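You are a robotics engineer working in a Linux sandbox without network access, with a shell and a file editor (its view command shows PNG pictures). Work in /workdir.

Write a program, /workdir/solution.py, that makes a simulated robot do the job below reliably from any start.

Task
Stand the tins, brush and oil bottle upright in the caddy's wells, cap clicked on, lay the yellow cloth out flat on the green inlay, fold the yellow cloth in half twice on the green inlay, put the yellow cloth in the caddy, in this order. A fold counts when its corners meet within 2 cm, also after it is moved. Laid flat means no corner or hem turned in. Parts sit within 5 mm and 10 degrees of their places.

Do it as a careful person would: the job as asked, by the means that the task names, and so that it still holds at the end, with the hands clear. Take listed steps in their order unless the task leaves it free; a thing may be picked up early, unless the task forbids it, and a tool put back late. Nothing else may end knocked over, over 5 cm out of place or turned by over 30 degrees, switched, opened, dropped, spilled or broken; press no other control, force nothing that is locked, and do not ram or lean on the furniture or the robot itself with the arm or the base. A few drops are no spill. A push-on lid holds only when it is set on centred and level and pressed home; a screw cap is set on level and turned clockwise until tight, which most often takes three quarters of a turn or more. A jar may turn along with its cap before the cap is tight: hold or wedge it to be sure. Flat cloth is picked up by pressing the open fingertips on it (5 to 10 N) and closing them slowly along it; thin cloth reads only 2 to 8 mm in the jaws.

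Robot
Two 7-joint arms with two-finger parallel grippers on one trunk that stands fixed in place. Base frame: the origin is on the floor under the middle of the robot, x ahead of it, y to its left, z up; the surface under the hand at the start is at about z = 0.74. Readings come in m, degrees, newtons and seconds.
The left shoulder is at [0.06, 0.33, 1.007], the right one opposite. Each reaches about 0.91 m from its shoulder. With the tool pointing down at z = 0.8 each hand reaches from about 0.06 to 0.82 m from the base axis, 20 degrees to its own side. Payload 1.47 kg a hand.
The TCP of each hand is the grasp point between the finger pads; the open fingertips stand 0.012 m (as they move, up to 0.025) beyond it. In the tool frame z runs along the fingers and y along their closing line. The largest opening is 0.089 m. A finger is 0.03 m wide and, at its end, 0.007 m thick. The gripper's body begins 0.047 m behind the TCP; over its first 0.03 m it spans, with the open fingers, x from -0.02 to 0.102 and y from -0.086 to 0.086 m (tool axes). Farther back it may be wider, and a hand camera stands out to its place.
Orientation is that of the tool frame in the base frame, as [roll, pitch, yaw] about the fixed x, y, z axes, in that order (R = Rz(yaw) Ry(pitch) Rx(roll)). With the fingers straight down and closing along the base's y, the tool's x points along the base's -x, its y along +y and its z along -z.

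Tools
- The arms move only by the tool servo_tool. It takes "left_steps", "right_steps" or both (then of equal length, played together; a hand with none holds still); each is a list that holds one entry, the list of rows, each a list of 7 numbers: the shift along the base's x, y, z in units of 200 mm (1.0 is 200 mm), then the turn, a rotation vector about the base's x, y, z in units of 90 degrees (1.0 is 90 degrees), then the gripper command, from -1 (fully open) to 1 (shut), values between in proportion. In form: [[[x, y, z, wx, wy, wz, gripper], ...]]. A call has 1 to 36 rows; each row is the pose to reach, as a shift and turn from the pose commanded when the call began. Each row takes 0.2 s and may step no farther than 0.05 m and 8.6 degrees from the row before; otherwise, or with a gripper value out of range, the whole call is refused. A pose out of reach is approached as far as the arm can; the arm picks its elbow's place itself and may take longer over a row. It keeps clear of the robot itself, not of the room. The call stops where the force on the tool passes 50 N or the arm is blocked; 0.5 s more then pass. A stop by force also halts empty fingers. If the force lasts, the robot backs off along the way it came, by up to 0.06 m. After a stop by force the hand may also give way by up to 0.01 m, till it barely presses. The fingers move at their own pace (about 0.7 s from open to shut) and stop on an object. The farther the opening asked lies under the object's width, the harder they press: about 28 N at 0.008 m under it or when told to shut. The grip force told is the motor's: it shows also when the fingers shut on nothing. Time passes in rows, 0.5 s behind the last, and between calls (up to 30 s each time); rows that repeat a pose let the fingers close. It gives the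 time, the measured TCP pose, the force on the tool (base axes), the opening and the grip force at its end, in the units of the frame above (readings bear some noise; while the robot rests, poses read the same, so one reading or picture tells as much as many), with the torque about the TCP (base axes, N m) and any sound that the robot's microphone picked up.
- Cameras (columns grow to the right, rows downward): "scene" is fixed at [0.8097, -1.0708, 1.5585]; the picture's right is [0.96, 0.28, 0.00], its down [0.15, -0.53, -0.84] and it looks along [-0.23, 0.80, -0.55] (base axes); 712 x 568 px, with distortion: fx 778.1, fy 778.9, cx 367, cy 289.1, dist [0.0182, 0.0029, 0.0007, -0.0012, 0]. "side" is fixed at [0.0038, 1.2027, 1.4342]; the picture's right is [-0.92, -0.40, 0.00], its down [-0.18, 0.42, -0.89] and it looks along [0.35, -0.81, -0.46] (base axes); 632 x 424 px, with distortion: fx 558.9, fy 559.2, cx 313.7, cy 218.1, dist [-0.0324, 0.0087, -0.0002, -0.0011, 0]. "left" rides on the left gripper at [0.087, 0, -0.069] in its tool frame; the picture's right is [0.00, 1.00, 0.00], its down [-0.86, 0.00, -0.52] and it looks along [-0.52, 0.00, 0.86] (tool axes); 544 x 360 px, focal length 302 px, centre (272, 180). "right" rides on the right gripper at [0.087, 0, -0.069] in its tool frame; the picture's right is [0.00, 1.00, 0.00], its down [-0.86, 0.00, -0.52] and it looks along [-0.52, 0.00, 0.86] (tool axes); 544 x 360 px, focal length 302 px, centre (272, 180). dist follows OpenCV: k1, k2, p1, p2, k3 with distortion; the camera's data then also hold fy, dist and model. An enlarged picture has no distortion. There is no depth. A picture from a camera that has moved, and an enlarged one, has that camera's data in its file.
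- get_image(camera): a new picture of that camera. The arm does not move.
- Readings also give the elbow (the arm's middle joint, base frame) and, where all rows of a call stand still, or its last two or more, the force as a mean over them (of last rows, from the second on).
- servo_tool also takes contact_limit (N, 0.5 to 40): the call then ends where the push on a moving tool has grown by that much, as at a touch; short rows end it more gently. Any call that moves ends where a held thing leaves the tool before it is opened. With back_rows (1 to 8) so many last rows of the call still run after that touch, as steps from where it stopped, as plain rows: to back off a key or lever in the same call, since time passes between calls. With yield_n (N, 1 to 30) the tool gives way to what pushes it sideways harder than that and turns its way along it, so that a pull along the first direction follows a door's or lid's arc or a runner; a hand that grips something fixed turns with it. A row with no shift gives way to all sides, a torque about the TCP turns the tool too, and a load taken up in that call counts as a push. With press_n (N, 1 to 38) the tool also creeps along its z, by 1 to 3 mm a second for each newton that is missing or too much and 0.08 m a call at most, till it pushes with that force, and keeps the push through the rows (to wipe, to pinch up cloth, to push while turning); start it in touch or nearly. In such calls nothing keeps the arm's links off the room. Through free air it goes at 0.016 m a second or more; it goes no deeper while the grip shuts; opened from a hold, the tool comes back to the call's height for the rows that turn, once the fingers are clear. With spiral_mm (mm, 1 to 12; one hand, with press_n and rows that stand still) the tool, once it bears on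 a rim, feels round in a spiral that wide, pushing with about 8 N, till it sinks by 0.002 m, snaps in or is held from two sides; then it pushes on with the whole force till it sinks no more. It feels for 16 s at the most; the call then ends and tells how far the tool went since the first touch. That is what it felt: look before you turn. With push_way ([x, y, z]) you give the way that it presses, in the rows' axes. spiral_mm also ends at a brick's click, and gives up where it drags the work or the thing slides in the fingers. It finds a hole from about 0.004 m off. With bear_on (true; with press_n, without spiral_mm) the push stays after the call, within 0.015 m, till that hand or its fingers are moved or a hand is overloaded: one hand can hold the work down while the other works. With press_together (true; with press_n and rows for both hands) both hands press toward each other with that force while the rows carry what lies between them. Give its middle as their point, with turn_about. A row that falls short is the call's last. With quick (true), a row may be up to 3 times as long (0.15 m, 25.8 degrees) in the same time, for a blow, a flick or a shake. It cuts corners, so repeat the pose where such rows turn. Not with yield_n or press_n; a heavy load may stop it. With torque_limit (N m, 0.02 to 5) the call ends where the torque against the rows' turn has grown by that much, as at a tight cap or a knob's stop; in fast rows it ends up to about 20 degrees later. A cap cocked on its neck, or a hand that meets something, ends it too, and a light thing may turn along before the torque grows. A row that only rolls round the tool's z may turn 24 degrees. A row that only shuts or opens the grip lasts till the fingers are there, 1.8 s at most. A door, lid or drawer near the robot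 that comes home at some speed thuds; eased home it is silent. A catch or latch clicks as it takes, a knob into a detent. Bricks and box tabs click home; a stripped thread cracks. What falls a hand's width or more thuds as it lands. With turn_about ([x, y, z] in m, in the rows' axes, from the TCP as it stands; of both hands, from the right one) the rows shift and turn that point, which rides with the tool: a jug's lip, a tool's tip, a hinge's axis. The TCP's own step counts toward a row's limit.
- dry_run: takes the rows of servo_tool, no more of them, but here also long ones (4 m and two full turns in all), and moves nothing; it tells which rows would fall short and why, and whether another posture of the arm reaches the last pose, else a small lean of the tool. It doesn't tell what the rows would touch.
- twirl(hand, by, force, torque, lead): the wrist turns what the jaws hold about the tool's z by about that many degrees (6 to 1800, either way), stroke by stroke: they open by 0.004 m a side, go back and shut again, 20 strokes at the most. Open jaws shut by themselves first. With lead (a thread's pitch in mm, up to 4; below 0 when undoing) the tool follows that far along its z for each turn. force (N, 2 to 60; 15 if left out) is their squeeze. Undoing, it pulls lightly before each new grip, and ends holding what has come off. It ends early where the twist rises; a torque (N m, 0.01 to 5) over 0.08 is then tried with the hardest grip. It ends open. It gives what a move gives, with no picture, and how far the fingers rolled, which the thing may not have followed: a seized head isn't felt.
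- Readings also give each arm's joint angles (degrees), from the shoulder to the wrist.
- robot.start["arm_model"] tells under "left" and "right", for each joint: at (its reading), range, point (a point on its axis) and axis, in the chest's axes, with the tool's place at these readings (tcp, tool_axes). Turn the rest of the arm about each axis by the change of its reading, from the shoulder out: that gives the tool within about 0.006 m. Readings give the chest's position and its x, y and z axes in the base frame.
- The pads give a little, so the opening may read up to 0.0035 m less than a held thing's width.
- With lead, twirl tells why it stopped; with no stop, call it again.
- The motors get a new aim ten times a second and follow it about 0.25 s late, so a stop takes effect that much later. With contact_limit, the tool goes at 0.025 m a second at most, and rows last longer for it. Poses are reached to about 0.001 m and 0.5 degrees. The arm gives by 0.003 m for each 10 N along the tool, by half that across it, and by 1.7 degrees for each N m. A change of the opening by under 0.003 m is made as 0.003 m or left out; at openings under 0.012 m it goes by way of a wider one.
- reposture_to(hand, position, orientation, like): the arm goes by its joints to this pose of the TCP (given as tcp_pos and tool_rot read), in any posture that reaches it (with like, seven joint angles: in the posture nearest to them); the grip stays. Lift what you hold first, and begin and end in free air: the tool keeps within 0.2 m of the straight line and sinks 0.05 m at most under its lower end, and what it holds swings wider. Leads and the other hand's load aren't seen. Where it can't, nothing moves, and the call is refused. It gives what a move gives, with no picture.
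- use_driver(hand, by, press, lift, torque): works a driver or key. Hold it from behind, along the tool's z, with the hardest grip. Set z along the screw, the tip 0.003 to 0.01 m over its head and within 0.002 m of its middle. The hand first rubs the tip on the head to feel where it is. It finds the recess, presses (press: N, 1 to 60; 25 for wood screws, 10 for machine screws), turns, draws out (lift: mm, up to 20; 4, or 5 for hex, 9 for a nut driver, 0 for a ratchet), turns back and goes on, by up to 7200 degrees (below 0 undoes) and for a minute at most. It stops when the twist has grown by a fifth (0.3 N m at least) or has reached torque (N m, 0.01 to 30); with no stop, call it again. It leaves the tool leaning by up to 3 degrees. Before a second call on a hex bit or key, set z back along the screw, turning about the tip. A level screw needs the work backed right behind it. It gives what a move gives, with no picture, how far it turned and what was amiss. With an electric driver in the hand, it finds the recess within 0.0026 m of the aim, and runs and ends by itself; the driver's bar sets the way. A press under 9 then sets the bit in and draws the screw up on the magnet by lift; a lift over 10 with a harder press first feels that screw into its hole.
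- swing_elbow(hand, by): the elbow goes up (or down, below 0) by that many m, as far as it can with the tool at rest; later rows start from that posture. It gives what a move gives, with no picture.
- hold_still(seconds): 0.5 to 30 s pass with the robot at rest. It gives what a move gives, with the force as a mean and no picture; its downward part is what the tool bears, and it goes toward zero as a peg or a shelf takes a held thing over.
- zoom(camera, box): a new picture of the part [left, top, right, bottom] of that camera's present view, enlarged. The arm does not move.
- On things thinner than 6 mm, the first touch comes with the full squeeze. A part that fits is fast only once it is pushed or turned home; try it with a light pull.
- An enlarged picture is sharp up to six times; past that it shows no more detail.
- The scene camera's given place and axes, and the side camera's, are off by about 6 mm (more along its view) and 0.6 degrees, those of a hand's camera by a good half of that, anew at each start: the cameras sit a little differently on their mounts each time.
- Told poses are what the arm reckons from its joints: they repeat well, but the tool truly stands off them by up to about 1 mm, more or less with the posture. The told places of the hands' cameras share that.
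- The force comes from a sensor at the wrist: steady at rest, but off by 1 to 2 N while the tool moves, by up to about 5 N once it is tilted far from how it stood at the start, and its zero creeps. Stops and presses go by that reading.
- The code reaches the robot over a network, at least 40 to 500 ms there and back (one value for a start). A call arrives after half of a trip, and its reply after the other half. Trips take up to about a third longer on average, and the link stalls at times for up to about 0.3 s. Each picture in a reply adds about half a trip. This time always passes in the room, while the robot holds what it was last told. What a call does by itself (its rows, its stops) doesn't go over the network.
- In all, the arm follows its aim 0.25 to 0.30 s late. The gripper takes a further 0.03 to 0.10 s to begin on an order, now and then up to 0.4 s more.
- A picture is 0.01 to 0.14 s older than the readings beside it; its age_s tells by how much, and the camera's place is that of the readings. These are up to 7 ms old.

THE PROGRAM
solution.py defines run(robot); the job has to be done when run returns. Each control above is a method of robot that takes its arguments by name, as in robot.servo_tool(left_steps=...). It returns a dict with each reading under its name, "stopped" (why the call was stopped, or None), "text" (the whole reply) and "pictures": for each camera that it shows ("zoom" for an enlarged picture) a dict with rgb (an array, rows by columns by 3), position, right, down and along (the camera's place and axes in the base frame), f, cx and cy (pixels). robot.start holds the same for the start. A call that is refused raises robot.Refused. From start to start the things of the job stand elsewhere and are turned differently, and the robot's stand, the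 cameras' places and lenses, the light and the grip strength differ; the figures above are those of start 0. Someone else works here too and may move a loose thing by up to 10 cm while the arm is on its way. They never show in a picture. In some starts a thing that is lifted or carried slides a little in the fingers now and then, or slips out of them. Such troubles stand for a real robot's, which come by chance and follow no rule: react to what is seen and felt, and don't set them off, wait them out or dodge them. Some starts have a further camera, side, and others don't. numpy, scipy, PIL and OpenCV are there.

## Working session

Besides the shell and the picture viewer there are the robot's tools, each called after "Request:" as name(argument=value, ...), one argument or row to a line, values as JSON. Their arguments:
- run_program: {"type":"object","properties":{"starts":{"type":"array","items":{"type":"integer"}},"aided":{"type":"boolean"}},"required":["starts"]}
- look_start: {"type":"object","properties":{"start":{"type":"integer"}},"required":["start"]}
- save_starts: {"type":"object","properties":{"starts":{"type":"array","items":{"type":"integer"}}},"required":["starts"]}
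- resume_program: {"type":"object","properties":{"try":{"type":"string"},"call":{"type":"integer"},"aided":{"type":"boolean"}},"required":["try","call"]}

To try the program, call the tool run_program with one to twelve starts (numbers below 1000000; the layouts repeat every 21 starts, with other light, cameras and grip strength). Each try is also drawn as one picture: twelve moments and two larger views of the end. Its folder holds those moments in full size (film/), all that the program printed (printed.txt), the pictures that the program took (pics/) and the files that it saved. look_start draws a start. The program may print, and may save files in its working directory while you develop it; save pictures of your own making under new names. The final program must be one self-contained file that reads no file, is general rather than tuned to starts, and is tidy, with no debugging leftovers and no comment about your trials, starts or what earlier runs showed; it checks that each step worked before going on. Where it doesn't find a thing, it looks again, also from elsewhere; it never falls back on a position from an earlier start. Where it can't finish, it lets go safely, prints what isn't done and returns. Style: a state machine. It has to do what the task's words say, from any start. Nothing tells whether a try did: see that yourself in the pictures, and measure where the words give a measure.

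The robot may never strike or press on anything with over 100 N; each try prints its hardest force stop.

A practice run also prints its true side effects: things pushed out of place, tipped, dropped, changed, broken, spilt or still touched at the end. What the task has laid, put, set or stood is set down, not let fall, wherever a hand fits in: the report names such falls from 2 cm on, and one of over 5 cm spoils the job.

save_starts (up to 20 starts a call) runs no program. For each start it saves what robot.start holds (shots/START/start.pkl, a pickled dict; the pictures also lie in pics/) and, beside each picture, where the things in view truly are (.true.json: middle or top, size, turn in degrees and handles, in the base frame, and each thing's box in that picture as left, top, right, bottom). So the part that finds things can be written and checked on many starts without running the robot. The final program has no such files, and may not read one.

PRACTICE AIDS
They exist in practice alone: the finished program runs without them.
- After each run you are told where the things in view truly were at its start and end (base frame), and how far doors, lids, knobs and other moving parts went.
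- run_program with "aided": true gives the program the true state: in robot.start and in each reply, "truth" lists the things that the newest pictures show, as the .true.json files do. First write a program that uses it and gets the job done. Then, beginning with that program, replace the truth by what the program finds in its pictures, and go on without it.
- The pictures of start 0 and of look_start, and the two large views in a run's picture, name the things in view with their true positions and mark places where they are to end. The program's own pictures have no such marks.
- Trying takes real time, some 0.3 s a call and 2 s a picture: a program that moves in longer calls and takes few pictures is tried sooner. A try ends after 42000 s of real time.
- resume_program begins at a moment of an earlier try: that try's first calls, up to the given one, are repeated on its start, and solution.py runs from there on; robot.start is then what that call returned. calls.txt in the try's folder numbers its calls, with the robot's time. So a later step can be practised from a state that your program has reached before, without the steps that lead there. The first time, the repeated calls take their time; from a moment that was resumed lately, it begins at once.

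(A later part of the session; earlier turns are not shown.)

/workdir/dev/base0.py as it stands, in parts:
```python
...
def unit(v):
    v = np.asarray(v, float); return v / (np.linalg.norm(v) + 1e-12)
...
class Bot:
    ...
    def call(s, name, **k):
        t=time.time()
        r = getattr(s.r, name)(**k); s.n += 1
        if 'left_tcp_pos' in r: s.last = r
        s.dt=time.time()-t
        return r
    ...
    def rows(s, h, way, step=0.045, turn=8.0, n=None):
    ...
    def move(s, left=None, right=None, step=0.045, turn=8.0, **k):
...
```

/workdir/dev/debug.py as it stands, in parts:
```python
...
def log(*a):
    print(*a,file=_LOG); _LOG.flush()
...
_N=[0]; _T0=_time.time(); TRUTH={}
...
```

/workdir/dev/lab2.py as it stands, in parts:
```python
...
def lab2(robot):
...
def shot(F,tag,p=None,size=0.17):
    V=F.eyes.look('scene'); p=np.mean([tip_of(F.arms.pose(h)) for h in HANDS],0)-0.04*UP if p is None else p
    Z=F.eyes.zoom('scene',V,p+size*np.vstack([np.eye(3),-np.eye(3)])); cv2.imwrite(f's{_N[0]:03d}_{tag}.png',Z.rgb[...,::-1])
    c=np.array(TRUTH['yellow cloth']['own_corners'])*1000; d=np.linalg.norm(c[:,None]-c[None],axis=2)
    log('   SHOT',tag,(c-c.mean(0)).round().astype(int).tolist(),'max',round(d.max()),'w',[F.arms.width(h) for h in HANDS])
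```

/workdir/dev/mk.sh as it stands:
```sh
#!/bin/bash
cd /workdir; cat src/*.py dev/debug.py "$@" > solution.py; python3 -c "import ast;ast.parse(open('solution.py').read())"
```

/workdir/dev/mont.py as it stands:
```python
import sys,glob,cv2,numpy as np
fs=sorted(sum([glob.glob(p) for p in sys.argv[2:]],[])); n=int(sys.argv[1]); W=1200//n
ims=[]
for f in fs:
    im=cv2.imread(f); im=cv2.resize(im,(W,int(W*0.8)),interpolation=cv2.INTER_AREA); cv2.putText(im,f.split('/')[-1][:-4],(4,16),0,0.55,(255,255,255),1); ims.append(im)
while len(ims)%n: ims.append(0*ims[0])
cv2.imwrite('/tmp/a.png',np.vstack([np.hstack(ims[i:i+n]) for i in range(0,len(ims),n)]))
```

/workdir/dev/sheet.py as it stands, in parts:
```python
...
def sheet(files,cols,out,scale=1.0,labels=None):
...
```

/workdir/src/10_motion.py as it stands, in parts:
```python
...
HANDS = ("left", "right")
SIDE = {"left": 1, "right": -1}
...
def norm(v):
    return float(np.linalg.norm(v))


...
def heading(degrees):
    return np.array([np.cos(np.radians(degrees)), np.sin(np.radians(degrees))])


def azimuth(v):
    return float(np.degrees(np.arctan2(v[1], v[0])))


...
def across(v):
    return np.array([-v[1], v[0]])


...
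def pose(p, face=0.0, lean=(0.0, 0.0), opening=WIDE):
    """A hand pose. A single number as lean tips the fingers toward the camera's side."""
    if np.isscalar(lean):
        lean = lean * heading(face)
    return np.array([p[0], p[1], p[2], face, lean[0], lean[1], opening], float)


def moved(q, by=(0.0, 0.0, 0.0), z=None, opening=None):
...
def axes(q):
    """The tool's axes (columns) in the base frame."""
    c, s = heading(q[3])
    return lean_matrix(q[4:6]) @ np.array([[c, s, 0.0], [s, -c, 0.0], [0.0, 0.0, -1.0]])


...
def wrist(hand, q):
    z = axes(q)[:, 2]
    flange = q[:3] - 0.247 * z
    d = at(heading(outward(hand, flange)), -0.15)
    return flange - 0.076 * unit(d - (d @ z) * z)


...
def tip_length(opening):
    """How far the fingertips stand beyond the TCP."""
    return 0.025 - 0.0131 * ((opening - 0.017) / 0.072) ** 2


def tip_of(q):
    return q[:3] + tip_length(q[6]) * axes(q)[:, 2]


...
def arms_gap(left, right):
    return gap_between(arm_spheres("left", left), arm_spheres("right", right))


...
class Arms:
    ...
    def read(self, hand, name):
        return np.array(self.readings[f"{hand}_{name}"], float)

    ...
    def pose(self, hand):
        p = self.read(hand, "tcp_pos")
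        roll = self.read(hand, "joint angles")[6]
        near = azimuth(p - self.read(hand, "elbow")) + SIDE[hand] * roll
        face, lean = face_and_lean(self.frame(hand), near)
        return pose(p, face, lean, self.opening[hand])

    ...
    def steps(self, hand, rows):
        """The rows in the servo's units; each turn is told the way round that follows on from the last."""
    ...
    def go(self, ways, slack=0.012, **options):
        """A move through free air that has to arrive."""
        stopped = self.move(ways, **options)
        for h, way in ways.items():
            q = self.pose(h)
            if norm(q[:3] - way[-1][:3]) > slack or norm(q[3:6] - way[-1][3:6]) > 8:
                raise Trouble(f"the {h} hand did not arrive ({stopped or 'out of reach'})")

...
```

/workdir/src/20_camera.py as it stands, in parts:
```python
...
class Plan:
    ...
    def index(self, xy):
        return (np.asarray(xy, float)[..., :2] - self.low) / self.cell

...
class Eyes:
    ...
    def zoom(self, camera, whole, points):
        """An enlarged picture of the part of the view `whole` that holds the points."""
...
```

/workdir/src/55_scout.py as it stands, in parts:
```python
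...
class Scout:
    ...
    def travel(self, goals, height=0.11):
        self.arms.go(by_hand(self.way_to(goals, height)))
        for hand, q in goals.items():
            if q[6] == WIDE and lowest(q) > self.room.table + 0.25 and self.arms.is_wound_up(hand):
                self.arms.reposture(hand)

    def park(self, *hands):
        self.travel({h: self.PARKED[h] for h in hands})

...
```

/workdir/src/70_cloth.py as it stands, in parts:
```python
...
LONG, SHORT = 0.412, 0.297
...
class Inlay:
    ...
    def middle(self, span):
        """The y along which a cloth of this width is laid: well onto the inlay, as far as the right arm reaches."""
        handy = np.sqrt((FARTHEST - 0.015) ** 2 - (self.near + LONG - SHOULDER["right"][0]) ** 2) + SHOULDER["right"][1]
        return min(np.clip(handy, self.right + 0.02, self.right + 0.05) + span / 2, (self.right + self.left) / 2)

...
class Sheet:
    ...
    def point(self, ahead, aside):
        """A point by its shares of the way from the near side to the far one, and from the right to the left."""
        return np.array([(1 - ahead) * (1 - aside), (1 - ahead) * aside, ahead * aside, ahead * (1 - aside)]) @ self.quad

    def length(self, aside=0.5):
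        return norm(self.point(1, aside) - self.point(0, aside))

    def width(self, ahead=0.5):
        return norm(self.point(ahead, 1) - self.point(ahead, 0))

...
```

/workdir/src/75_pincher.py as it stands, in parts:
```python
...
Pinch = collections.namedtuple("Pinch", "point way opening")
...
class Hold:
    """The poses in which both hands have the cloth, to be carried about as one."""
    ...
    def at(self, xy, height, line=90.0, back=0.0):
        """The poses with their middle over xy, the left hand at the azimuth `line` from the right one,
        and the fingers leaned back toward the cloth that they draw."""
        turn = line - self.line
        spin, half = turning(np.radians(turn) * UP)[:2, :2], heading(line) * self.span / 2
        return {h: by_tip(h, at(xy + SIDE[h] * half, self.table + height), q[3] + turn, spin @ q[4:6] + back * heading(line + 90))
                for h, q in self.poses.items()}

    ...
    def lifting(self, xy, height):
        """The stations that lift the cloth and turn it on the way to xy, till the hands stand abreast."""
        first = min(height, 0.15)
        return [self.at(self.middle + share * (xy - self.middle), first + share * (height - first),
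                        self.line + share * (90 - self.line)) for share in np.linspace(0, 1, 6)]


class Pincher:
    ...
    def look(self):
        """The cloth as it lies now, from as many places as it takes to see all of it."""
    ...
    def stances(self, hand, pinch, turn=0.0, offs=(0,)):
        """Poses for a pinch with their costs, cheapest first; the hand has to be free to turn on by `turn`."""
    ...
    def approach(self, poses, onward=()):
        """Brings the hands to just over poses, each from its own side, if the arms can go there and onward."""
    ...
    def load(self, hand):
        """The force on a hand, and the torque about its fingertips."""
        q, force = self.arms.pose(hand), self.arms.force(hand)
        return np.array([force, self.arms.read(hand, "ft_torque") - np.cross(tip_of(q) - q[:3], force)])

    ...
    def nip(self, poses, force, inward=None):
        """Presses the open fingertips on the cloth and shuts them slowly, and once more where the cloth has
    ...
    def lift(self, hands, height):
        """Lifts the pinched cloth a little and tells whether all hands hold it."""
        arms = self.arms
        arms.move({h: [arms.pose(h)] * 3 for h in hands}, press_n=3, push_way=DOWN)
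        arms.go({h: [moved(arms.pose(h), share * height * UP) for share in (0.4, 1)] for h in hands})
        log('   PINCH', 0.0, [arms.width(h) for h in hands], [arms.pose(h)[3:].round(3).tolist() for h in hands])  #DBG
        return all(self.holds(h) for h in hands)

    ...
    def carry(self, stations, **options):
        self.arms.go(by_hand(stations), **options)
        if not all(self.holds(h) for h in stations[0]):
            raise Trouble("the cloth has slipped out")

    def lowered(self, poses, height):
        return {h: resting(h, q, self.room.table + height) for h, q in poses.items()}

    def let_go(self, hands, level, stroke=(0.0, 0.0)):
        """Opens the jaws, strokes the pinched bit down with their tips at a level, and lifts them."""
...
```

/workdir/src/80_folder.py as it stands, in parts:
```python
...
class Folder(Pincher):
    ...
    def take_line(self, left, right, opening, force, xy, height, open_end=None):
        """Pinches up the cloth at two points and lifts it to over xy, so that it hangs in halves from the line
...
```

View /workdir/start0/pics/000_side.png

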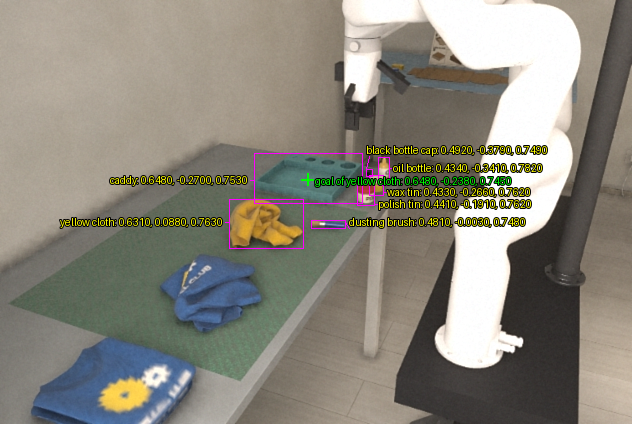

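```bash
cd /workdir; python3 - <<'EOF'
import json,numpy as np,cv2
j=json.load(open('start0/pics/000_side.json')); print(j)
im=cv2.imread('start0/pics/000_side.png'); cv2.imwrite('/tmp/a.png',cv2.resize(im[224:424,180:620],None,fx=2.5,fy=2.5,interpolation=cv2.INTER_CUBIC))
p=np.array([0.0038,1.2027,1.4342]); r=np.array([-0.92,-0.40,0]); d=np.array([-0.18,0.42,-0.89]); a=np.array([0.35,-0.81,-0.46])
for u,v in ((395,376),(430,290),(455,228),(468,345),(225,423),(330,283),(578,300)):
    ray=a+r*(u-313.7)/559+d*(v-218.1)/559; print((u,v),(p+ray*(0.74-p[2])/ray[2]).round(3))
EOF
```

```text
{'position': [0.0038, 1.2027, 1.4342], 'right': [-0.918, -0.3966, 0.0], 'down': [-0.1832, 0.4242, -0.8869], 'along': [0.3517, -0.8141, -0.4621], 'f': 558.9, 'cx': 313.7, 'cy': 218.1, 'fy': 559.2, 'dist': [-0.0324, 0.0087, -0.0002, -0.0011, 0], 'model': 'radial', 'age_s': 0.044}
(395, 376) [0.165 0.471 0.74 ]
(430, 290) [0.167 0.189 0.74 ]
(455, 228) [ 0.171 -0.116  0.74 ]
(468, 345) [0.062 0.338 0.74 ]
(225, 423) [0.383 0.679 0.74 ]
(330, 283) [0.376 0.25  0.74 ]
(578, 300) [-0.127  0.1    0.74 ]
```

View /tmp/a.png

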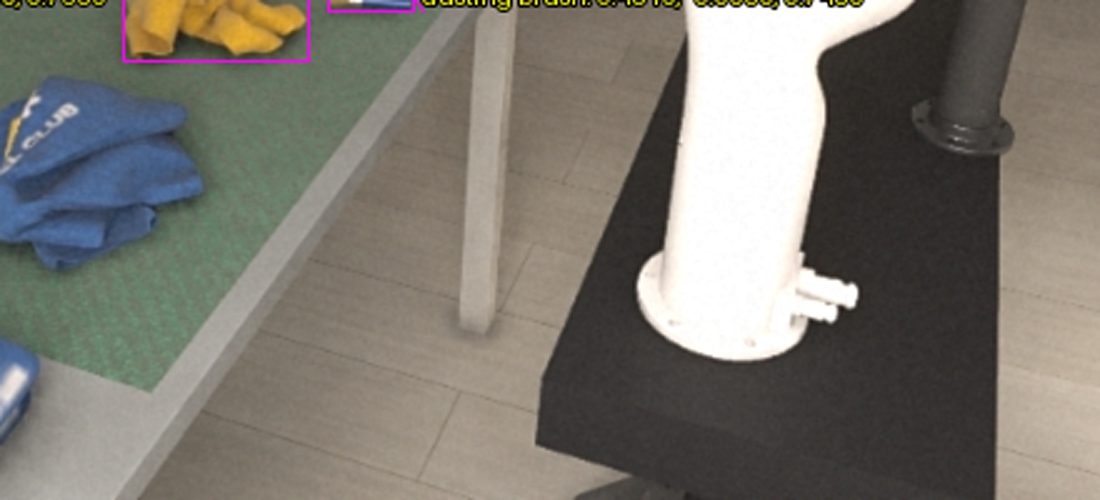

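```bash
cd /workdir; cat > dev/m28.py <<'EOF'
def cl(F,tag,size=0.13,p=None):
    shot(F,tag,p,size); o=np.array([F.inlay.near,F.inlay.right,0.741]); c=(np.array(TRUTH['yellow cloth']['own_corners'])-o)*1000
    t=(tip_of(F.arms.pose(F.oh))-o)*1000
    log('RES',_N[0],tag,c.round().astype(int).tolist(),'tip',t.round().tolist(),'n',np.linalg.norm(c-t,axis=1).round().astype(int).tolist(),'max',round(np.linalg.norm(c[:,None]-c[None],axis=2).max()),[(F.arms.width(h),float(F.arms.read(h,'finger_force'))) for h in HANDS])
def fold1(F,sheet,force=5.5,short=0.074):
    near, y = F.inlay.near, F.inlay.middle(SHORT)
    left, right = (sheet.point(0, aside) + unit(sheet.point(1, aside) - sheet.point(0, aside)) * ((LONG + sheet.length(aside)) / 4 + 0.002) for aside in (1, 0))
    inset = 0.018 * unit(left - right)
    hold = F.take_line(left - inset, right + inset, 0.044, force, np.array([near - 0.06, y]), 0.214)
    F.carry([hold.at((near - 0.06, y), 0.124)] * 3, step=0.025)
    way = [hold.at((near + x, y), height) for x, height in ((0.02, 0.07), (0.164-short, 0.03), (0.214-short, 0.015))]
    F.carry(way + [F.lowered(way[-1], 0.008)], step=0.02)
    F.let_go(HANDS, F.room.table + 0.012, (0.02, 0))
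def by_finger(point,u,lean,face,opening):
    q=pose((0,0,0),face,lean*u,opening); R=axes(q); n=R[:,1]*np.sign(R[2,1])
    q[:3]=point+n*opening/2-tip_length(opening)*R[:,2]; return q
def fold2(F,S,v):
    A=F.arms; table=F.room.table; near,y=F.inlay.near,F.inlay.right+0.23; edge=near-0.025
    nh=F.oh=v.get('hand','right'); fh=HANDS[nh=='left']; lam=v.get('lean',45)
    u=unit(S.point(1,0.5)-S.point(0,0.5)); off=-SIDE[nh]*v.get('off',0.016)*across(u)
    a,b=S.point(0,0.5)+off,S.point(1,0.5)+off; a=a+u*(edge-a[0])/u[0]; face=azimuth(u)+v.get('face',90)
    scoop=[by_finger(at(a+u*x,table+z),u,lam,face,w) for x,z,w in ((-0.065,0.02,0.075),(-0.06,-0.038,0.075),(-0.006,-0.038,0.075),(-0.006,-0.017,0.05),(-0.005,-0.008,0.03),(-0.002,0.001,0.012),(-0.002,0.002,0.0))]
    w=v.get('w',0.034); pinch=Pinch(b-(w/2-0.01)*u,azimuth(u),w); turn=-90*SIDE[nh]
    q=F.stances(fh,pinch,turn)[0][1]; log('RES gap',arms_gap(*({nh:scoop[-1],fh:q}[h] for h in HANDS)),q.round(3),[wrist(nh,s).round(3) for s in scoop[1:3]])
    F.scout.park(fh)
    if not F.approach({nh:scoop[0]},[{nh:s} for s in scoop]): log('RES no approach'); return
    A.go({nh:scoop[:3]},step=0.025); cl(F,'under',0.08,at(a,table))
    A.go({nh:scoop[3:]+scoop[-1:]},step=0.008); cl(F,'scooped',0.08,at(a,table))
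    if not F.approach({fh:q}): log('RES no approach 2'); return
    F.nip({fh:q},v.get('f',5),{fh:-u}); cl(F,'nip',0.07,at(b,table))
    F.lift([fh],0.012)
    hold=Hold({h:A.pose(h) for h in HANDS},table); xy=np.array([near-0.01,y])
    F.carry([hold.at(hold.middle,0.06,hold.line)],step=0.02); cl(F,'lift')
    F.carry([hold.at(hold.middle,0.16,hold.line)]+hold.lifting(xy,0.16)[1:],step=0.025); cl(F,'hang')
    p=hold.poses[fh]; hold.poses[fh]=pose(p,p[3],-v.get('lean2',45)*u,0)
    for height in (0.16,0.05): F.carry([hold.at((near-0.1,y),height)]*2,step=0.025)
    cl(F,'low')
    way=[hold.at((near+x,y),height) for x,height in ((0.0,0.036),(0.084,0.025),(0.135,0.02))]
    F.carry(way+[F.lowered(way[-1],0.008)],step=0.02); cl(F,'laid')
    ways={}
    for h in HANDS:
        p=A.pose(h); out=unit(-p[4:6]); o=by_finger(tip_of(p),-out,norm(p[4:6]),p[3],0.014)
        ways[h]=[o,o,moved(o,at(0.035*out,0.004)),moved(o,at(0.05*out,0.05))]
    A.move(ways,step=0.012); F.scout.park('right'); cl(F,'free',0.11,at((near+0.09,y),0.745))
def run(robot):
    v,J,A,F=lab2(robot); F.oh='right'
    if v.get('first'): fold1(F,F.look())
    log('RES once folded at',_N[0]); S=F.look(); cl(F,'before',0.17,at(S.middle,0.74)); fold2(F,S,v)
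EOF
echo "dict(run='079_start9',call=88,first=1)" > dev/jobs.txt; : > dev/variant.txt; dev/mk.sh dev/lab2.py dev/m28.py
```

```text
(no output)
```

Request:
resume_program(
  try="079_start9",
  call=88,
  aided=true,
)

```text
start 9: the program ran to its end; ended at 231 s after 36 calls; force stops 0; side effects: none; picture: runs/085_start9/film.png
truly, at the start (base frame, m): polish tin middle [0.358, -0.185, 0.762], turned -168.0 degrees; wax tin middle [0.33, -0.364, 0.762], turned 113.0 degrees; oil bottle middle [0.333, -0.301, 0.782], turned 73.0 degrees; dusting brush middle [0.463, -0.07, 0.748], turned 13.0 degrees; black bottle cap middle [0.326, -0.44, 0.749], turned 136.0 degrees; yellow cloth middle [0.486, 0.041, 0.757], its own corners [[0.405, 0.061, 0.741], [0.372, 0.008, 0.762], [0.581, -0.027, 0.741], [0.606, 0.154, 0.742]], 31% lying open; green inlay top [0.588, 0.227, 0.74], turned -90.0 degrees; caddy top [0.548, -0.238, 0.745], turned -90.0 degrees; caddy middle [0.548, -0.27, 0.753], turned -90.0 degrees
truly, at the end (base frame, m): polish tin middle [0.358, -0.185, 0.762], turned -168.0 degrees; wax tin middle [0.33, -0.364, 0.762], turned 113.0 degrees; oil bottle middle [0.333, -0.301, 0.782], turned 73.0 degrees; dusting brush middle [0.546, -0.433, 0.748], turned -88.0 degrees; black bottle cap middle [0.326, -0.44, 0.749], turned 136.0 degrees; yellow cloth middle [0.356, 0.068, 0.74], its own corners [[0.262, 0.216, 0.725], [0.264, -0.076, 0.725], [0.279, -0.082, 0.721], [0.265, 0.212, 0.726]], 47% lying open; green inlay top [0.588, 0.227, 0.74], turned -90.0 degrees; caddy top [0.548, -0.238, 0.745], turned -90.0 degrees; blue t-shirt middle [0.495, 0.382, 0.762], its own corners (two of the hem, then the upper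 outer ends) [[0.444, 0.359, 0.743], [0.499, 0.388, 0.742], [0.527, 0.32, 0.741], [0.451, 0.497, 0.741]], the middle of its top edge [0.54, 0.417, 0.742], 22% lying open; caddy middle [0.548, -0.27, 0.753], turned -90.0 degrees
```

```bash
cd /workdir; r=$(ls -d runs/* | tail -1); grep "RES\|SHEET" $r/log.txt; tail -5 $r/printed.txt; python3 dev/mont.py 3 "$r/s[0-9]*.png"
```

```text
   SHEET k0 area 0.996 L [416, 416] W [295, 294] short [-4, -4, 2, 3, 1, 0, 11, 0] over [-31, -53, -74] | open 0.99 c [[33, 347, 0], [35, 55, 0], [434, 54, 15], [444, 318, 0]] pairs [412, 399, 292, 265, 497, 486]
RES once folded at 26
   SHEET k1 area 0.453 L [183, 185] W [298, 299] short  over [39, -46, -75] | open 0.47 c [[-45, 345, -16], [-43, 53, -16], [-28, 47, -20], [-42, 341, -15]] pairs [5, 17, 292, 294, 299, 288]
RES 33 before [[-45, 345, -16], [-43, 53, -16], [-28, 47, -20], [-42, 341, -15]] tip [53.0, -251.0, 327.0] n [695, 468, 465, 690] max 299 [(0.0888, 0.1), (0.0888, 0.0)]
RES gap 0.12428383362421676 [ 4.540e-01  8.400e-02  7.630e-01 -9.016e+01 -0.000e+00 -0.000e+00
RES no approach
```

View /tmp/a.png

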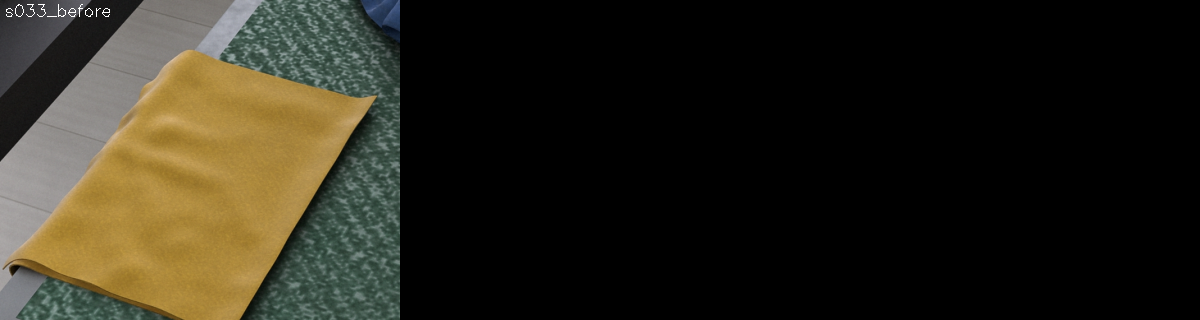

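```bash
cd /workdir; tail -8 runs/085_start9/log.txt | cut -c1-700; tail -12 runs/085_start9/calls.txt; grep -n "^#2[4-9] \|^#3[01] " runs/085_start9/log.txt | cut -c1-100
```

```text
   SHOT before [[-6, 148, 1], [-4, -144, 1], [12, -150, -3], [-2, 144, 2]] max 299 w [0.0888, 0.0888]
RES 33 before [[-45, 345, -16], [-43, 53, -16], [-28, 47, -20], [-42, 341, -15]] tip [53.0, -251.0, 327.0] n [695, 468, 465, 690] max 299 [(0.0888, 0.1), (0.0888, 0.0)]
RES gap 0.12428383362421676 [ 4.540e-01  8.400e-02  7.630e-01 -9.016e+01 -0.000e+00 -0.000e+00
  3.400e-02] [array([0.068, 0.009, 0.919]), array([0.117, 0.009, 0.914])]
#34 servo_tool t=230.6 real3  n9 L[0.3597, 0.3802, 1.0805][0, 0, 0] F[0.1, -0.4, -0.1] w0.0888 g0.0
#35 dry_run t=None real1 right hand would fall short: row 13, 14, 15, 16, 17, 18 (row 13: the arm would meet the robot's body; short by 0.027 m and 0.0 degrees; no clear posture reaches the last pose from here; it does with the tool turned by [0.0, 15.0, 0.0] degrees about the base axes)
#36 dry_run t=None real1 right hand would fall short: row 15, 16, 17, 18, 19, 20 (row 15: the arm would meet the robot's body; short by 0.027 m and 0.0 degrees; no clear posture reaches the last pose from here; it does with the tool turned by [0.0, 15.0, 0.0] degrees about the base axes)
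RES no approach
113 216.9 s servo_tool
114 218.6 s servo_tool
115 224.0 s servo_tool
116 225.0 s servo_tool
117 225.2 s get_image
118 226.8 s servo_tool
119 227.0 s get_image
120 227.6 s get_image
121 227.9 s zoom
122 230.6 s servo_tool
123 230.8 s dry_run
124 231.0 s dry_run
45:#24 servo_tool t=215.7 real28  n14 L[0.4475, 0.1981, 0.7719][-90, 0, 0] F[-0.1, 0.0, 1.1] w0.0024
46:#25 servo_tool t=216.9 real10  n1 L[0.4471, 0.1984, 0.7708][-90, 0, 0] F[-0.2, 0.0, 0.4] w0.0135 
47:#26 servo_tool t=218.6 real8  n5 L[0.4676, 0.1978, 0.8266][-90, 0, 0] F[-0.1, 0.8, 0.6] w0.0204 g
49:#27 servo_tool t=224.0 real5  n23 L[0.4383, 0.0514, 1.1163][0, 31, 0] F[-0.2, 0.2, 0.1] w0.0888 g
50:#28 servo_tool t=225.0 real1  n1 L[0.4389, 0.0505, 1.1146][0, 31, 0] F[-0.2, 0.1, 0.1] w0.0888 g0
51:#29 get_image t=None real1 {'camera': 'left'}
52:#30 servo_tool t=226.8 real1  n3 L[0.3182, 0.0512, 1.1149][0, 31, 0] F[-0.1, 0.4, -0.6] w0.0888 g
53:#31 get_image t=None real1 {'camera': 'left'}
```

```bash
cd /workdir; cat > dev/m29.py <<'EOF'
def by_finger(point,u,lean,face,opening):
    q=pose((0,0,0),face,lean*u,opening); R=axes(q); n=R[:,1]*np.sign(R[2,1])
    q[:3]=point+n*opening/2-tip_length(opening)*R[:,2]; return q
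def run(robot):
    v,J,A,F=lab2(robot); table=0.74; F.scout.park(*HANDS)
    for nh in HANDS:
      for fs in (90,-90):
        F.scout.travel({nh:pose((0.3,0.05,0.9),fs)}); log('RES',nh,fs,A.read(nh,'joint angles'),A.read(nh,'elbow'))
        for edge,y in ((0.283,0.06),(0.283,0.0),(0.283,0.15),(0.33,0.08),(0.38,0.06),(0.43,0.15)):
          s=''
          for yaw in (0,-20*SIDE[nh]):
            for lam in (30,35,40,45,50,55):
                u=heading(yaw); a=np.array([edge,y])
                scoop=[by_finger(at(a+u*x,table+z),u,lam,yaw+fs,w) for x,z,w in ((-0.045,0.02,0.075),(-0.04,-0.04,0.075),(-0.006,-0.04,0.075),(-0.002,0.002,0.0))]
                r=A.call('dry_run',**{nh+'_steps':A.steps(nh,A.rows({nh:scoop},0.1,25)[nh])})['text']
                s+='+' if 'every row' in r else 'b' if 'body' in r else 'j' if 'joint' in r else '-'
            s+=' '
          log('RES   ',edge,y,s)
      F.scout.park(nh)
EOF
echo "dict(run='079_start9',call=88)" > dev/jobs.txt; : > dev/variant.txt; dev/mk.sh dev/lab2.py dev/m29.py
```

```text
(no output)
```

Request:
resume_program(
  try="079_start9",
  call=88,
  aided=true,
)

```text
start 9: the program ran to its end; ended at 268 s after 297 calls; force stops 0; side effects: none; picture: runs/086_start9/film.png
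truly, at the start (base frame, m): polish tin middle [0.358, -0.185, 0.762], turned -168.0 degrees; wax tin middle [0.33, -0.364, 0.762], turned 113.0 degrees; oil bottle middle [0.333, -0.301, 0.782], turned 73.0 degrees; dusting brush middle [0.463, -0.07, 0.748], turned 13.0 degrees; black bottle cap middle [0.326, -0.44, 0.749], turned 136.0 degrees; yellow cloth middle [0.486, 0.041, 0.757], its own corners [[0.405, 0.061, 0.741], [0.372, 0.008, 0.762], [0.581, -0.027, 0.741], [0.606, 0.154, 0.742]], 31% lying open; green inlay top [0.588, 0.227, 0.74], turned -90.0 degrees; caddy top [0.548, -0.238, 0.745], turned -90.0 degrees; caddy middle [0.548, -0.27, 0.753], turned -90.0 degrees
truly, at the end (base frame, m): polish tin middle [0.358, -0.185, 0.762], turned -168.0 degrees; wax tin middle [0.33, -0.364, 0.762], turned 113.0 degrees; oil bottle middle [0.333, -0.301, 0.782], turned 73.0 degrees; dusting brush middle [0.546, -0.433, 0.748], turned -88.0 degrees; black bottle cap middle [0.326, -0.44, 0.749], turned 136.0 degrees; yellow cloth middle [0.546, 0.072, 0.742], its own corners [[0.34, 0.218, 0.741], [0.342, -0.074, 0.741], [0.741, -0.075, 0.756], [0.751, 0.189, 0.741]], 99% lying open; green inlay top [0.588, 0.227, 0.74], turned -90.0 degrees; caddy top [0.548, -0.238, 0.745], turned -90.0 degrees; blue t-shirt middle [0.495, 0.382, 0.762], its own corners (two of the hem, then the upper outer ends) [[0.444, 0.359, 0.743], [0.499, 0.388, 0.742], [0.527, 0.32, 0.741], [0.451, 0.497, 0.741]], the middle of its top edge [0.54, 0.417, 0.742], 22% lying open; caddy middle [0.548, -0.27, 0.753], turned -90.0 degrees
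```

```bash
cd /workdir; r=$(ls -d runs/* | tail -1); grep "RES" $r/log.txt; tail -5 $r/printed.txt; grep -o "(row [0-9]*: [^;]*" $r/log.txt | sed 's/row [0-9]*//' | sort | uniq -c
```

```text
RES left 90 [-15.4 -30.9  61.3 142.2  32.2  58.1 114. ] [-0.052   0.2512  1.2711]
RES    0.283 0.06 +bbbbb bbbbbb 
RES    0.283 0.0 +bbbbb +bbbbb 
RES    0.283 0.15 bbbbbb bjjjjb 
RES    0.33 0.08 ++bbbb +bbbbb 
RES    0.38 0.06 ++++++ +++bbb 
RES    0.43 0.15 ++++bb ++++++ 
RES left -90 [ 17.3 -16.8  31.3 143.5  11.1  51.5 -49.3] [0.012  0.3158 1.3   ]
RES    0.283 0.06 +bbbbb +bbbbb 
RES    0.283 0.0 +bbbbb +bbbbb 
RES    0.283 0.15 +bbbbb +bbbbb 
RES    0.33 0.08 ++++++ ++++++ 
RES    0.38 0.06 ++++++ ++++++ 
RES    0.43 0.15 ++++++ ++++++ 
RES right 90 [ 16.4   0.8  41.4 127.9  -1.   51.4 -31.6] [ 0.0921 -0.2841  1.299 ]
RES    0.283 0.06 +bbbbb +bbbbb 
RES    0.283 0.0 +bbbbb +bbbbb 
RES    0.283 0.15 +bbbbb +bbbbb 
RES    0.33 0.08 ++++++ ++++++ 
RES    0.38 0.06 ++++++ ++++++ 
RES    0.43 0.15 ++++++ ++++++ 
RES right -90 [ 20.    1.   37.9 127.7  -0.9  51.3 148.7] [ 0.093  -0.2841  1.2991]
RES    0.283 0.06 +bbbbb +bbbbb 
RES    0.283 0.0 +bbbbb +bbbbb 
RES    0.283 0.15 +bbbbb +bbbbb 
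RES    0.33 0.08 +++bbb ++++bb 
RES    0.38 0.06 ++++bb ++++++ 
RES    0.43 0.15 ++++bb ++++++ 
      4 (: joint 4, 7 at its end (1 is at the shoulder)
    142 (: the arm would meet the robot's body
```

```bash
cd /workdir; python3 - <<'EOF'
s=open('dev/m28.py').read()
old=s[s.index("    scoop=["):s.index("    w=v.get('w',0.034)")]
new="""    scoop=[by_finger(at(a+u*x,table+z),u,lam,face,w) for x,z,w in ((-0.045,0.02,0.088),(-0.035,-0.036,0.088),(-0.008,-0.036,0.088),(-0.011,-0.021,0.06),(-0.008,-0.009,0.035),(-0.002,0.0,0.012),(-0.001,0.002,0.0))]
"""
s=s.replace(old,new).replace("v.get('lean',45)","v.get('lean',30)")
s=s.replace("""    p=hold.poses[fh]; hold.poses[fh]=pose(p,p[3],-v.get('lean2',45)*u,0)""","""    for h in HANDS: p=hold.poses[h]; hold.poses[h]=pose(p,p[3],(1 if h==nh else -1)*v.get('lean2',45)*u,0)""")
open('dev/m28.py','w').write(s)
EOF
echo "dict(run='085_start9',base='079_start9',call=119)" > dev/jobs.txt; : > dev/variant.txt; dev/mk.sh dev/lab2.py dev/m28.py
```

```text
(no output)
```

Request:
resume_program(
  try="085_start9",
  call=119,
  aided=true,
)

```text
start 9: the program crashed; ended at 274 s after 32 calls; force stops 0; side effects: polishing cloth is still touched; picture: runs/087_start9/film.png
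truly, at the start (base frame, m): polish tin middle [0.358, -0.185, 0.762], turned -168.0 degrees; wax tin middle [0.33, -0.364, 0.762], turned 113.0 degrees; oil bottle middle [0.333, -0.301, 0.782], turned 73.0 degrees; dusting brush middle [0.463, -0.07, 0.748], turned 13.0 degrees; black bottle cap middle [0.326, -0.44, 0.749], turned 136.0 degrees; yellow cloth middle [0.486, 0.041, 0.757], its own corners [[0.405, 0.061, 0.741], [0.372, 0.008, 0.762], [0.581, -0.027, 0.741], [0.606, 0.154, 0.742]], 31% lying open; green inlay top [0.588, 0.227, 0.74], turned -90.0 degrees; caddy top [0.548, -0.238, 0.745], turned -90.0 degrees; caddy middle [0.548, -0.27, 0.753], turned -90.0 degrees
truly, at the end (base frame, m): polish tin middle [0.358, -0.185, 0.762], turned -168.0 degrees; wax tin middle [0.33, -0.364, 0.762], turned 113.0 degrees; oil bottle middle [0.333, -0.301, 0.782], turned 73.0 degrees; dusting brush middle [0.546, -0.433, 0.748], turned -88.0 degrees; black bottle cap middle [0.326, -0.44, 0.749], turned 136.0 degrees; yellow cloth middle [0.336, 0.07, 0.746], its own corners [[0.266, 0.147, 0.715], [0.265, -0.022, 0.709], [0.282, -0.079, 0.709], [0.263, 0.204, 0.701]], 42% lying open; green inlay top [0.588, 0.227, 0.74], turned -90.0 degrees; caddy top [0.548, -0.238, 0.745], turned -90.0 degrees; blue t-shirt middle [0.495, 0.382, 0.762], its own corners (two of the hem, then the upper outer ends) [[0.444, 0.359, 0.743], [0.499, 0.388, 0.742], [0.527, 0.32, 0.741], [0.451, 0.497, 0.741]], the middle of its top edge [0.54, 0.417, 0.742], 22% lying open; caddy middle [0.548, -0.27, 0.753], turned -90.0 degrees
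Traceback (most recent call last):
  File "solution.py", line 2528, in run
    log('RES once folded at',_N[0]); S=F.look(); cl(F,'before',0.17,at(S.middle,0.74)); fold2(F,S,v)
                                                                                        ~~~~~^^^^^^^
  File "solution.py", line 2513, in fold2
    F.carry([hold.at(hold.middle,0.06,hold.line)],step=0.02); cl(F,'lift')
    ~~~~~~~^^^^^^^^^^^^^^^^^^^^^^^^^^^^^^^^^^^^^^^^^^^^^^^^^
  File "solution.py", line 1822, in carry
    raise Trouble("the cloth has slipped out")
<run_path>.Trouble: the cloth has slipped out
```

```bash
cd /workdir; r=$(ls -d runs/* | tail -1); grep "RES\|SHEET" $r/log.txt; tail -5 $r/printed.txt; python3 dev/mont.py 3 "$r/s[0-9]*.png"
```

```text
RES once folded at 0
   SHEET k0 area 0.452 L [182, 185] W [297, 299] short  over [39, -46, -75] | open 0.47 c [[-45, 345, -16], [-43, 53, -16], [-28, 47, -20], [-42, 341, -15]] pairs [5, 17, 292, 294, 299, 288]
RES 7 before [[-45, 345, -16], [-43, 53, -16], [-28, 47, -20], [-42, 341, -15]] tip [53.0, -251.0, 327.0] n [695, 468, 465, 690] max 299 [(0.0888, 0.0), (0.0888, 0.1)]
RES gap 0.1096097878506724 [ 4.540e-01  8.400e-02  7.630e-01 -8.984e+01  0.000e+00 -0.000e+00
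RES 13 under [[-45, 345, -16], [-43, 53, -16], [-27, 47, -20], [-42, 341, -15]] tip [5.0, 213.0, -17.0] n [141, 167, 169, 136] max 299 [(0.0888, 0.1), (0.0888, 0.2)]
RES 16 scooped [[-41, 336, -35], [-40, 59, -28], [-25, 50, -27], [-39, 334, -33]] tip [-26.0, 213.0, 1.0] n [129, 157, 165, 127] max 287 [(0.0888, 0.0), (0.0099, 26.2)]
RES 29 nip [[-41, 335, -35], [-41, 59, -27], [-25, 50, -27], [-40, 333, -34]] tip [-26.0, 213.0, 1.0] n [128, 157, 165, 126] max 286 [(0.0, 22.6), (0.0099, 26.1)]
    F.carry([hold.at(hold.middle,0.06,hold.line)],step=0.02); cl(F,'lift')
    ~~~~~~~^^^^^^^^^^^^^^^^^^^^^^^^^^^^^^^^^^^^^^^^^^^^^^^^^
  File "solution.py", line 1822, in carry
    raise Trouble("the cloth has slipped out")
<run_path>.Trouble: the cloth has slipped out
```

View /tmp/a.png

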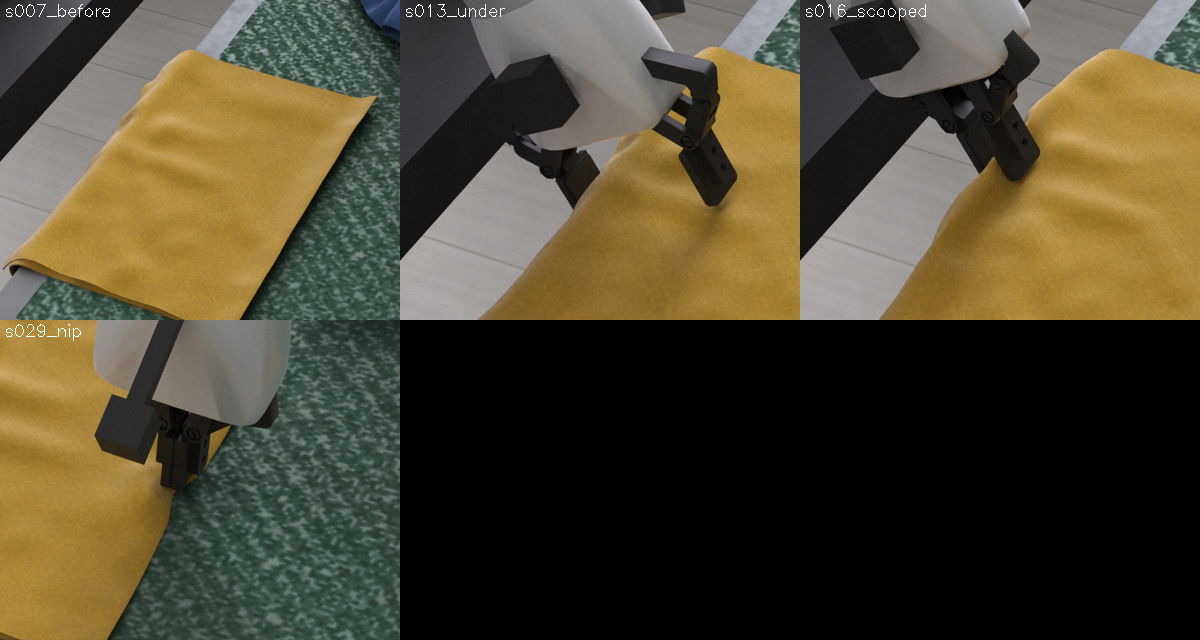

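```bash
cd /workdir; python3 - <<'EOF'
s=open('dev/m28.py').read()
a=s.index("    scoop=["); b=s.index("    hold=Hold({h:A.pose(h)")
new='''    def own(tag):
        V=F.eyes.look(nh); Z=F.eyes.zoom(nh,V,np.array([at(a+u*x,table+z) for x in (-0.045,0.03) for z in (-0.03,0.03)])); cv2.imwrite(f's{_N[0]:03d}_{tag}.png',Z.rgb[::-1,::-1,::-1]); log('RES',tag,A.width(nh))
    scoop=[by_finger(at(a+u*x,table+z),u,lam,face,w) for x,z,w in v['path']]
    w=v.get('w',0.045); pinch=Pinch(b-(w/2-0.01)*u,azimuth(u),w); turn=-90*SIDE[nh]
    q=F.stances(fh,pinch,turn)[0][1]
    if not F.approach({nh:scoop[0],fh:q}): log('RES no approach'); return
    F.nip({fh:q},v.get('f',5),{fh:-u}); cl(F,'nip',0.07,at(b,table)); own('nipped')
    F.lift([fh],0.006); A.move({fh:[moved(A.pose(fh),at(v.get('pull',0.008)*u,0))]})
    A.go({nh:scoop[:3]},step=0.025); own('under')
    for s in scoop[3:]: A.move({nh:[s]},step=0.008); own('up')
    cl(F,'scooped',0.08,at(a,table))
'''
open('dev/m28.py','w').write(s[:a]+new+s[b:])
EOF
echo "dict(run='085_start9',base='079_start9',call=119,lean=33,path=((-0.035,0.02,0.08),(-0.028,-0.026,0.08),(-0.009,-0.026,0.08),(-0.009,-0.012,0.08),(-0.006,-0.003,0.06),(-0.001,0.003,0.02),(-0.001,0.003,0.0)))" > dev/jobs.txt; : > dev/variant.txt; dev/mk.sh dev/lab2.py dev/m28.py
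```

```text
(no output)
```

Request:
resume_program(
  try="085_start9",
  call=119,
  aided=true,
)

```text
start 9: the program crashed; ended at 279 s after 49 calls; force stops 0; side effects: polishing cloth is still touched; picture: runs/088_start9/film.png
truly, at the start (base frame, m): polish tin middle [0.358, -0.185, 0.762], turned -168.0 degrees; wax tin middle [0.33, -0.364, 0.762], turned 113.0 degrees; oil bottle middle [0.333, -0.301, 0.782], turned 73.0 degrees; dusting brush middle [0.463, -0.07, 0.748], turned 13.0 degrees; black bottle cap middle [0.326, -0.44, 0.749], turned 136.0 degrees; yellow cloth middle [0.486, 0.041, 0.757], its own corners [[0.405, 0.061, 0.741], [0.372, 0.008, 0.762], [0.581, -0.027, 0.741], [0.606, 0.154, 0.742]], 31% lying open; green inlay top [0.588, 0.227, 0.74], turned -90.0 degrees; caddy top [0.548, -0.238, 0.745], turned -90.0 degrees; caddy middle [0.548, -0.27, 0.753], turned -90.0 degrees
truly, at the end (base frame, m): polish tin middle [0.358, -0.185, 0.762], turned -168.0 degrees; wax tin middle [0.33, -0.364, 0.762], turned 113.0 degrees; oil bottle middle [0.333, -0.301, 0.782], turned 73.0 degrees; dusting brush middle [0.546, -0.433, 0.748], turned -88.0 degrees; black bottle cap middle [0.326, -0.44, 0.749], turned 136.0 degrees; yellow cloth middle [0.225, 0.129, 0.823], its own corners [[0.18, 0.009, 0.808], [0.221, 0.001, 0.784], [0.353, 0.143, 0.741], [0.179, 0.196, 0.685]], 25% lying open; green inlay top [0.588, 0.227, 0.74], turned -90.0 degrees; caddy top [0.548, -0.238, 0.745], turned -90.0 degrees; blue t-shirt middle [0.495, 0.382, 0.762], its own corners (two of the hem, then the upper outer ends) [[0.444, 0.359, 0.743], [0.499, 0.388, 0.742], [0.527, 0.32, 0.741], [0.451, 0.497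, 0.741]], the middle of its top edge [0.54, 0.417, 0.742], 22% lying open
Traceback (most recent call last):
  File "solution.py", line 2529, in run
    log('RES once folded at',_N[0]); S=F.look(); cl(F,'before',0.17,at(S.middle,0.74)); fold2(F,S,v)
                                                                                        ~~~~~^^^^^^^
  File "solution.py", line 2517, in fold2
    for height in (0.16,0.05): F.carry([hold.at((near-0.1,y),height)]*2,step=0.025)
                               ~~~~~~~^^^^^^^^^^^^^^^^^^^^^^^^^^^^^^^^^^^^^^^^^^^^^
  File "solution.py", line 1820, in carry
    self.arms.go(by_hand(stations), **options)
    ~~~~~~~~~~~~^^^^^^^^^^^^^^^^^^^^^^^^^^^^^^
  File "solution.py", line 304, in go
    raise Trouble(f"the {h} hand did not arrive ({stopped or 'out of reach'})")
<run_path>.Trouble: the left hand did not arrive (out of reach)
```

```bash
cd /workdir; r=$(ls -d runs/* | tail -1); grep "RES\|SHEET" $r/log.txt; python3 dev/mont.py 4 "$r/s[0-9]*.png"
```

```text
RES once folded at 0
   SHEET k0 area 0.453 L [182, 185] W [297, 299] short  over [39, -46, -75] | open 0.47 c [[-45, 345, -16], [-43, 53, -16], [-28, 47, -20], [-42, 341, -15]] pairs [5, 17, 292, 294, 299, 288]
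RES 7 before [[-45, 345, -16], [-43, 53, -16], [-28, 47, -20], [-42, 341, -15]] tip [53.0, -251.0, 327.0] n [695, 468, 465, 690] max 299 [(0.0888, 0.0), (0.0888, 0.1)]
RES 19 nip [[-36, 345, -27], [-38, 55, -23], [-25, 48, -25], [-35, 341, -28]] tip [-26.0, 212.0, 69.0] n [164, 183, 190, 162] max 297 [(0.0024, 21.4), (0.0801, 0.2)]
RES nipped 0.0801
RES under 0.0801
RES up 0.0801
RES up 0.06
RES up 0.0204
RES up 0.0036
RES 41 scooped [[-44, 344, -16], [-39, 67, -24], [-25, 52, -25], [-44, 342, -18]] tip [-24.0, 214.0, 3.0] n [133, 150, 164, 132] max 293 [(0.0024, 22.0), (0.0036, 9.9)]
RES 44 lift [[-44, 321, -7], [-43, 96, -19], [-28, 57, -20], [-38, 345, -1]] tip [-26.0, 213.0, 56.0] n [127, 140, 173, 145] max 289 [(0.0024, 22.2), (0.0027, 8.3)]
RES 48 hang [[-41, 133, 69], [4, 128, 49], [118, 233, 0], [-37, 353, 13]] tip [-10.0, 155.0, 158.0] n [97, 113, 218, 247] max 232 [(0.0024, 21.4), (0.0027, 8.3)]
```

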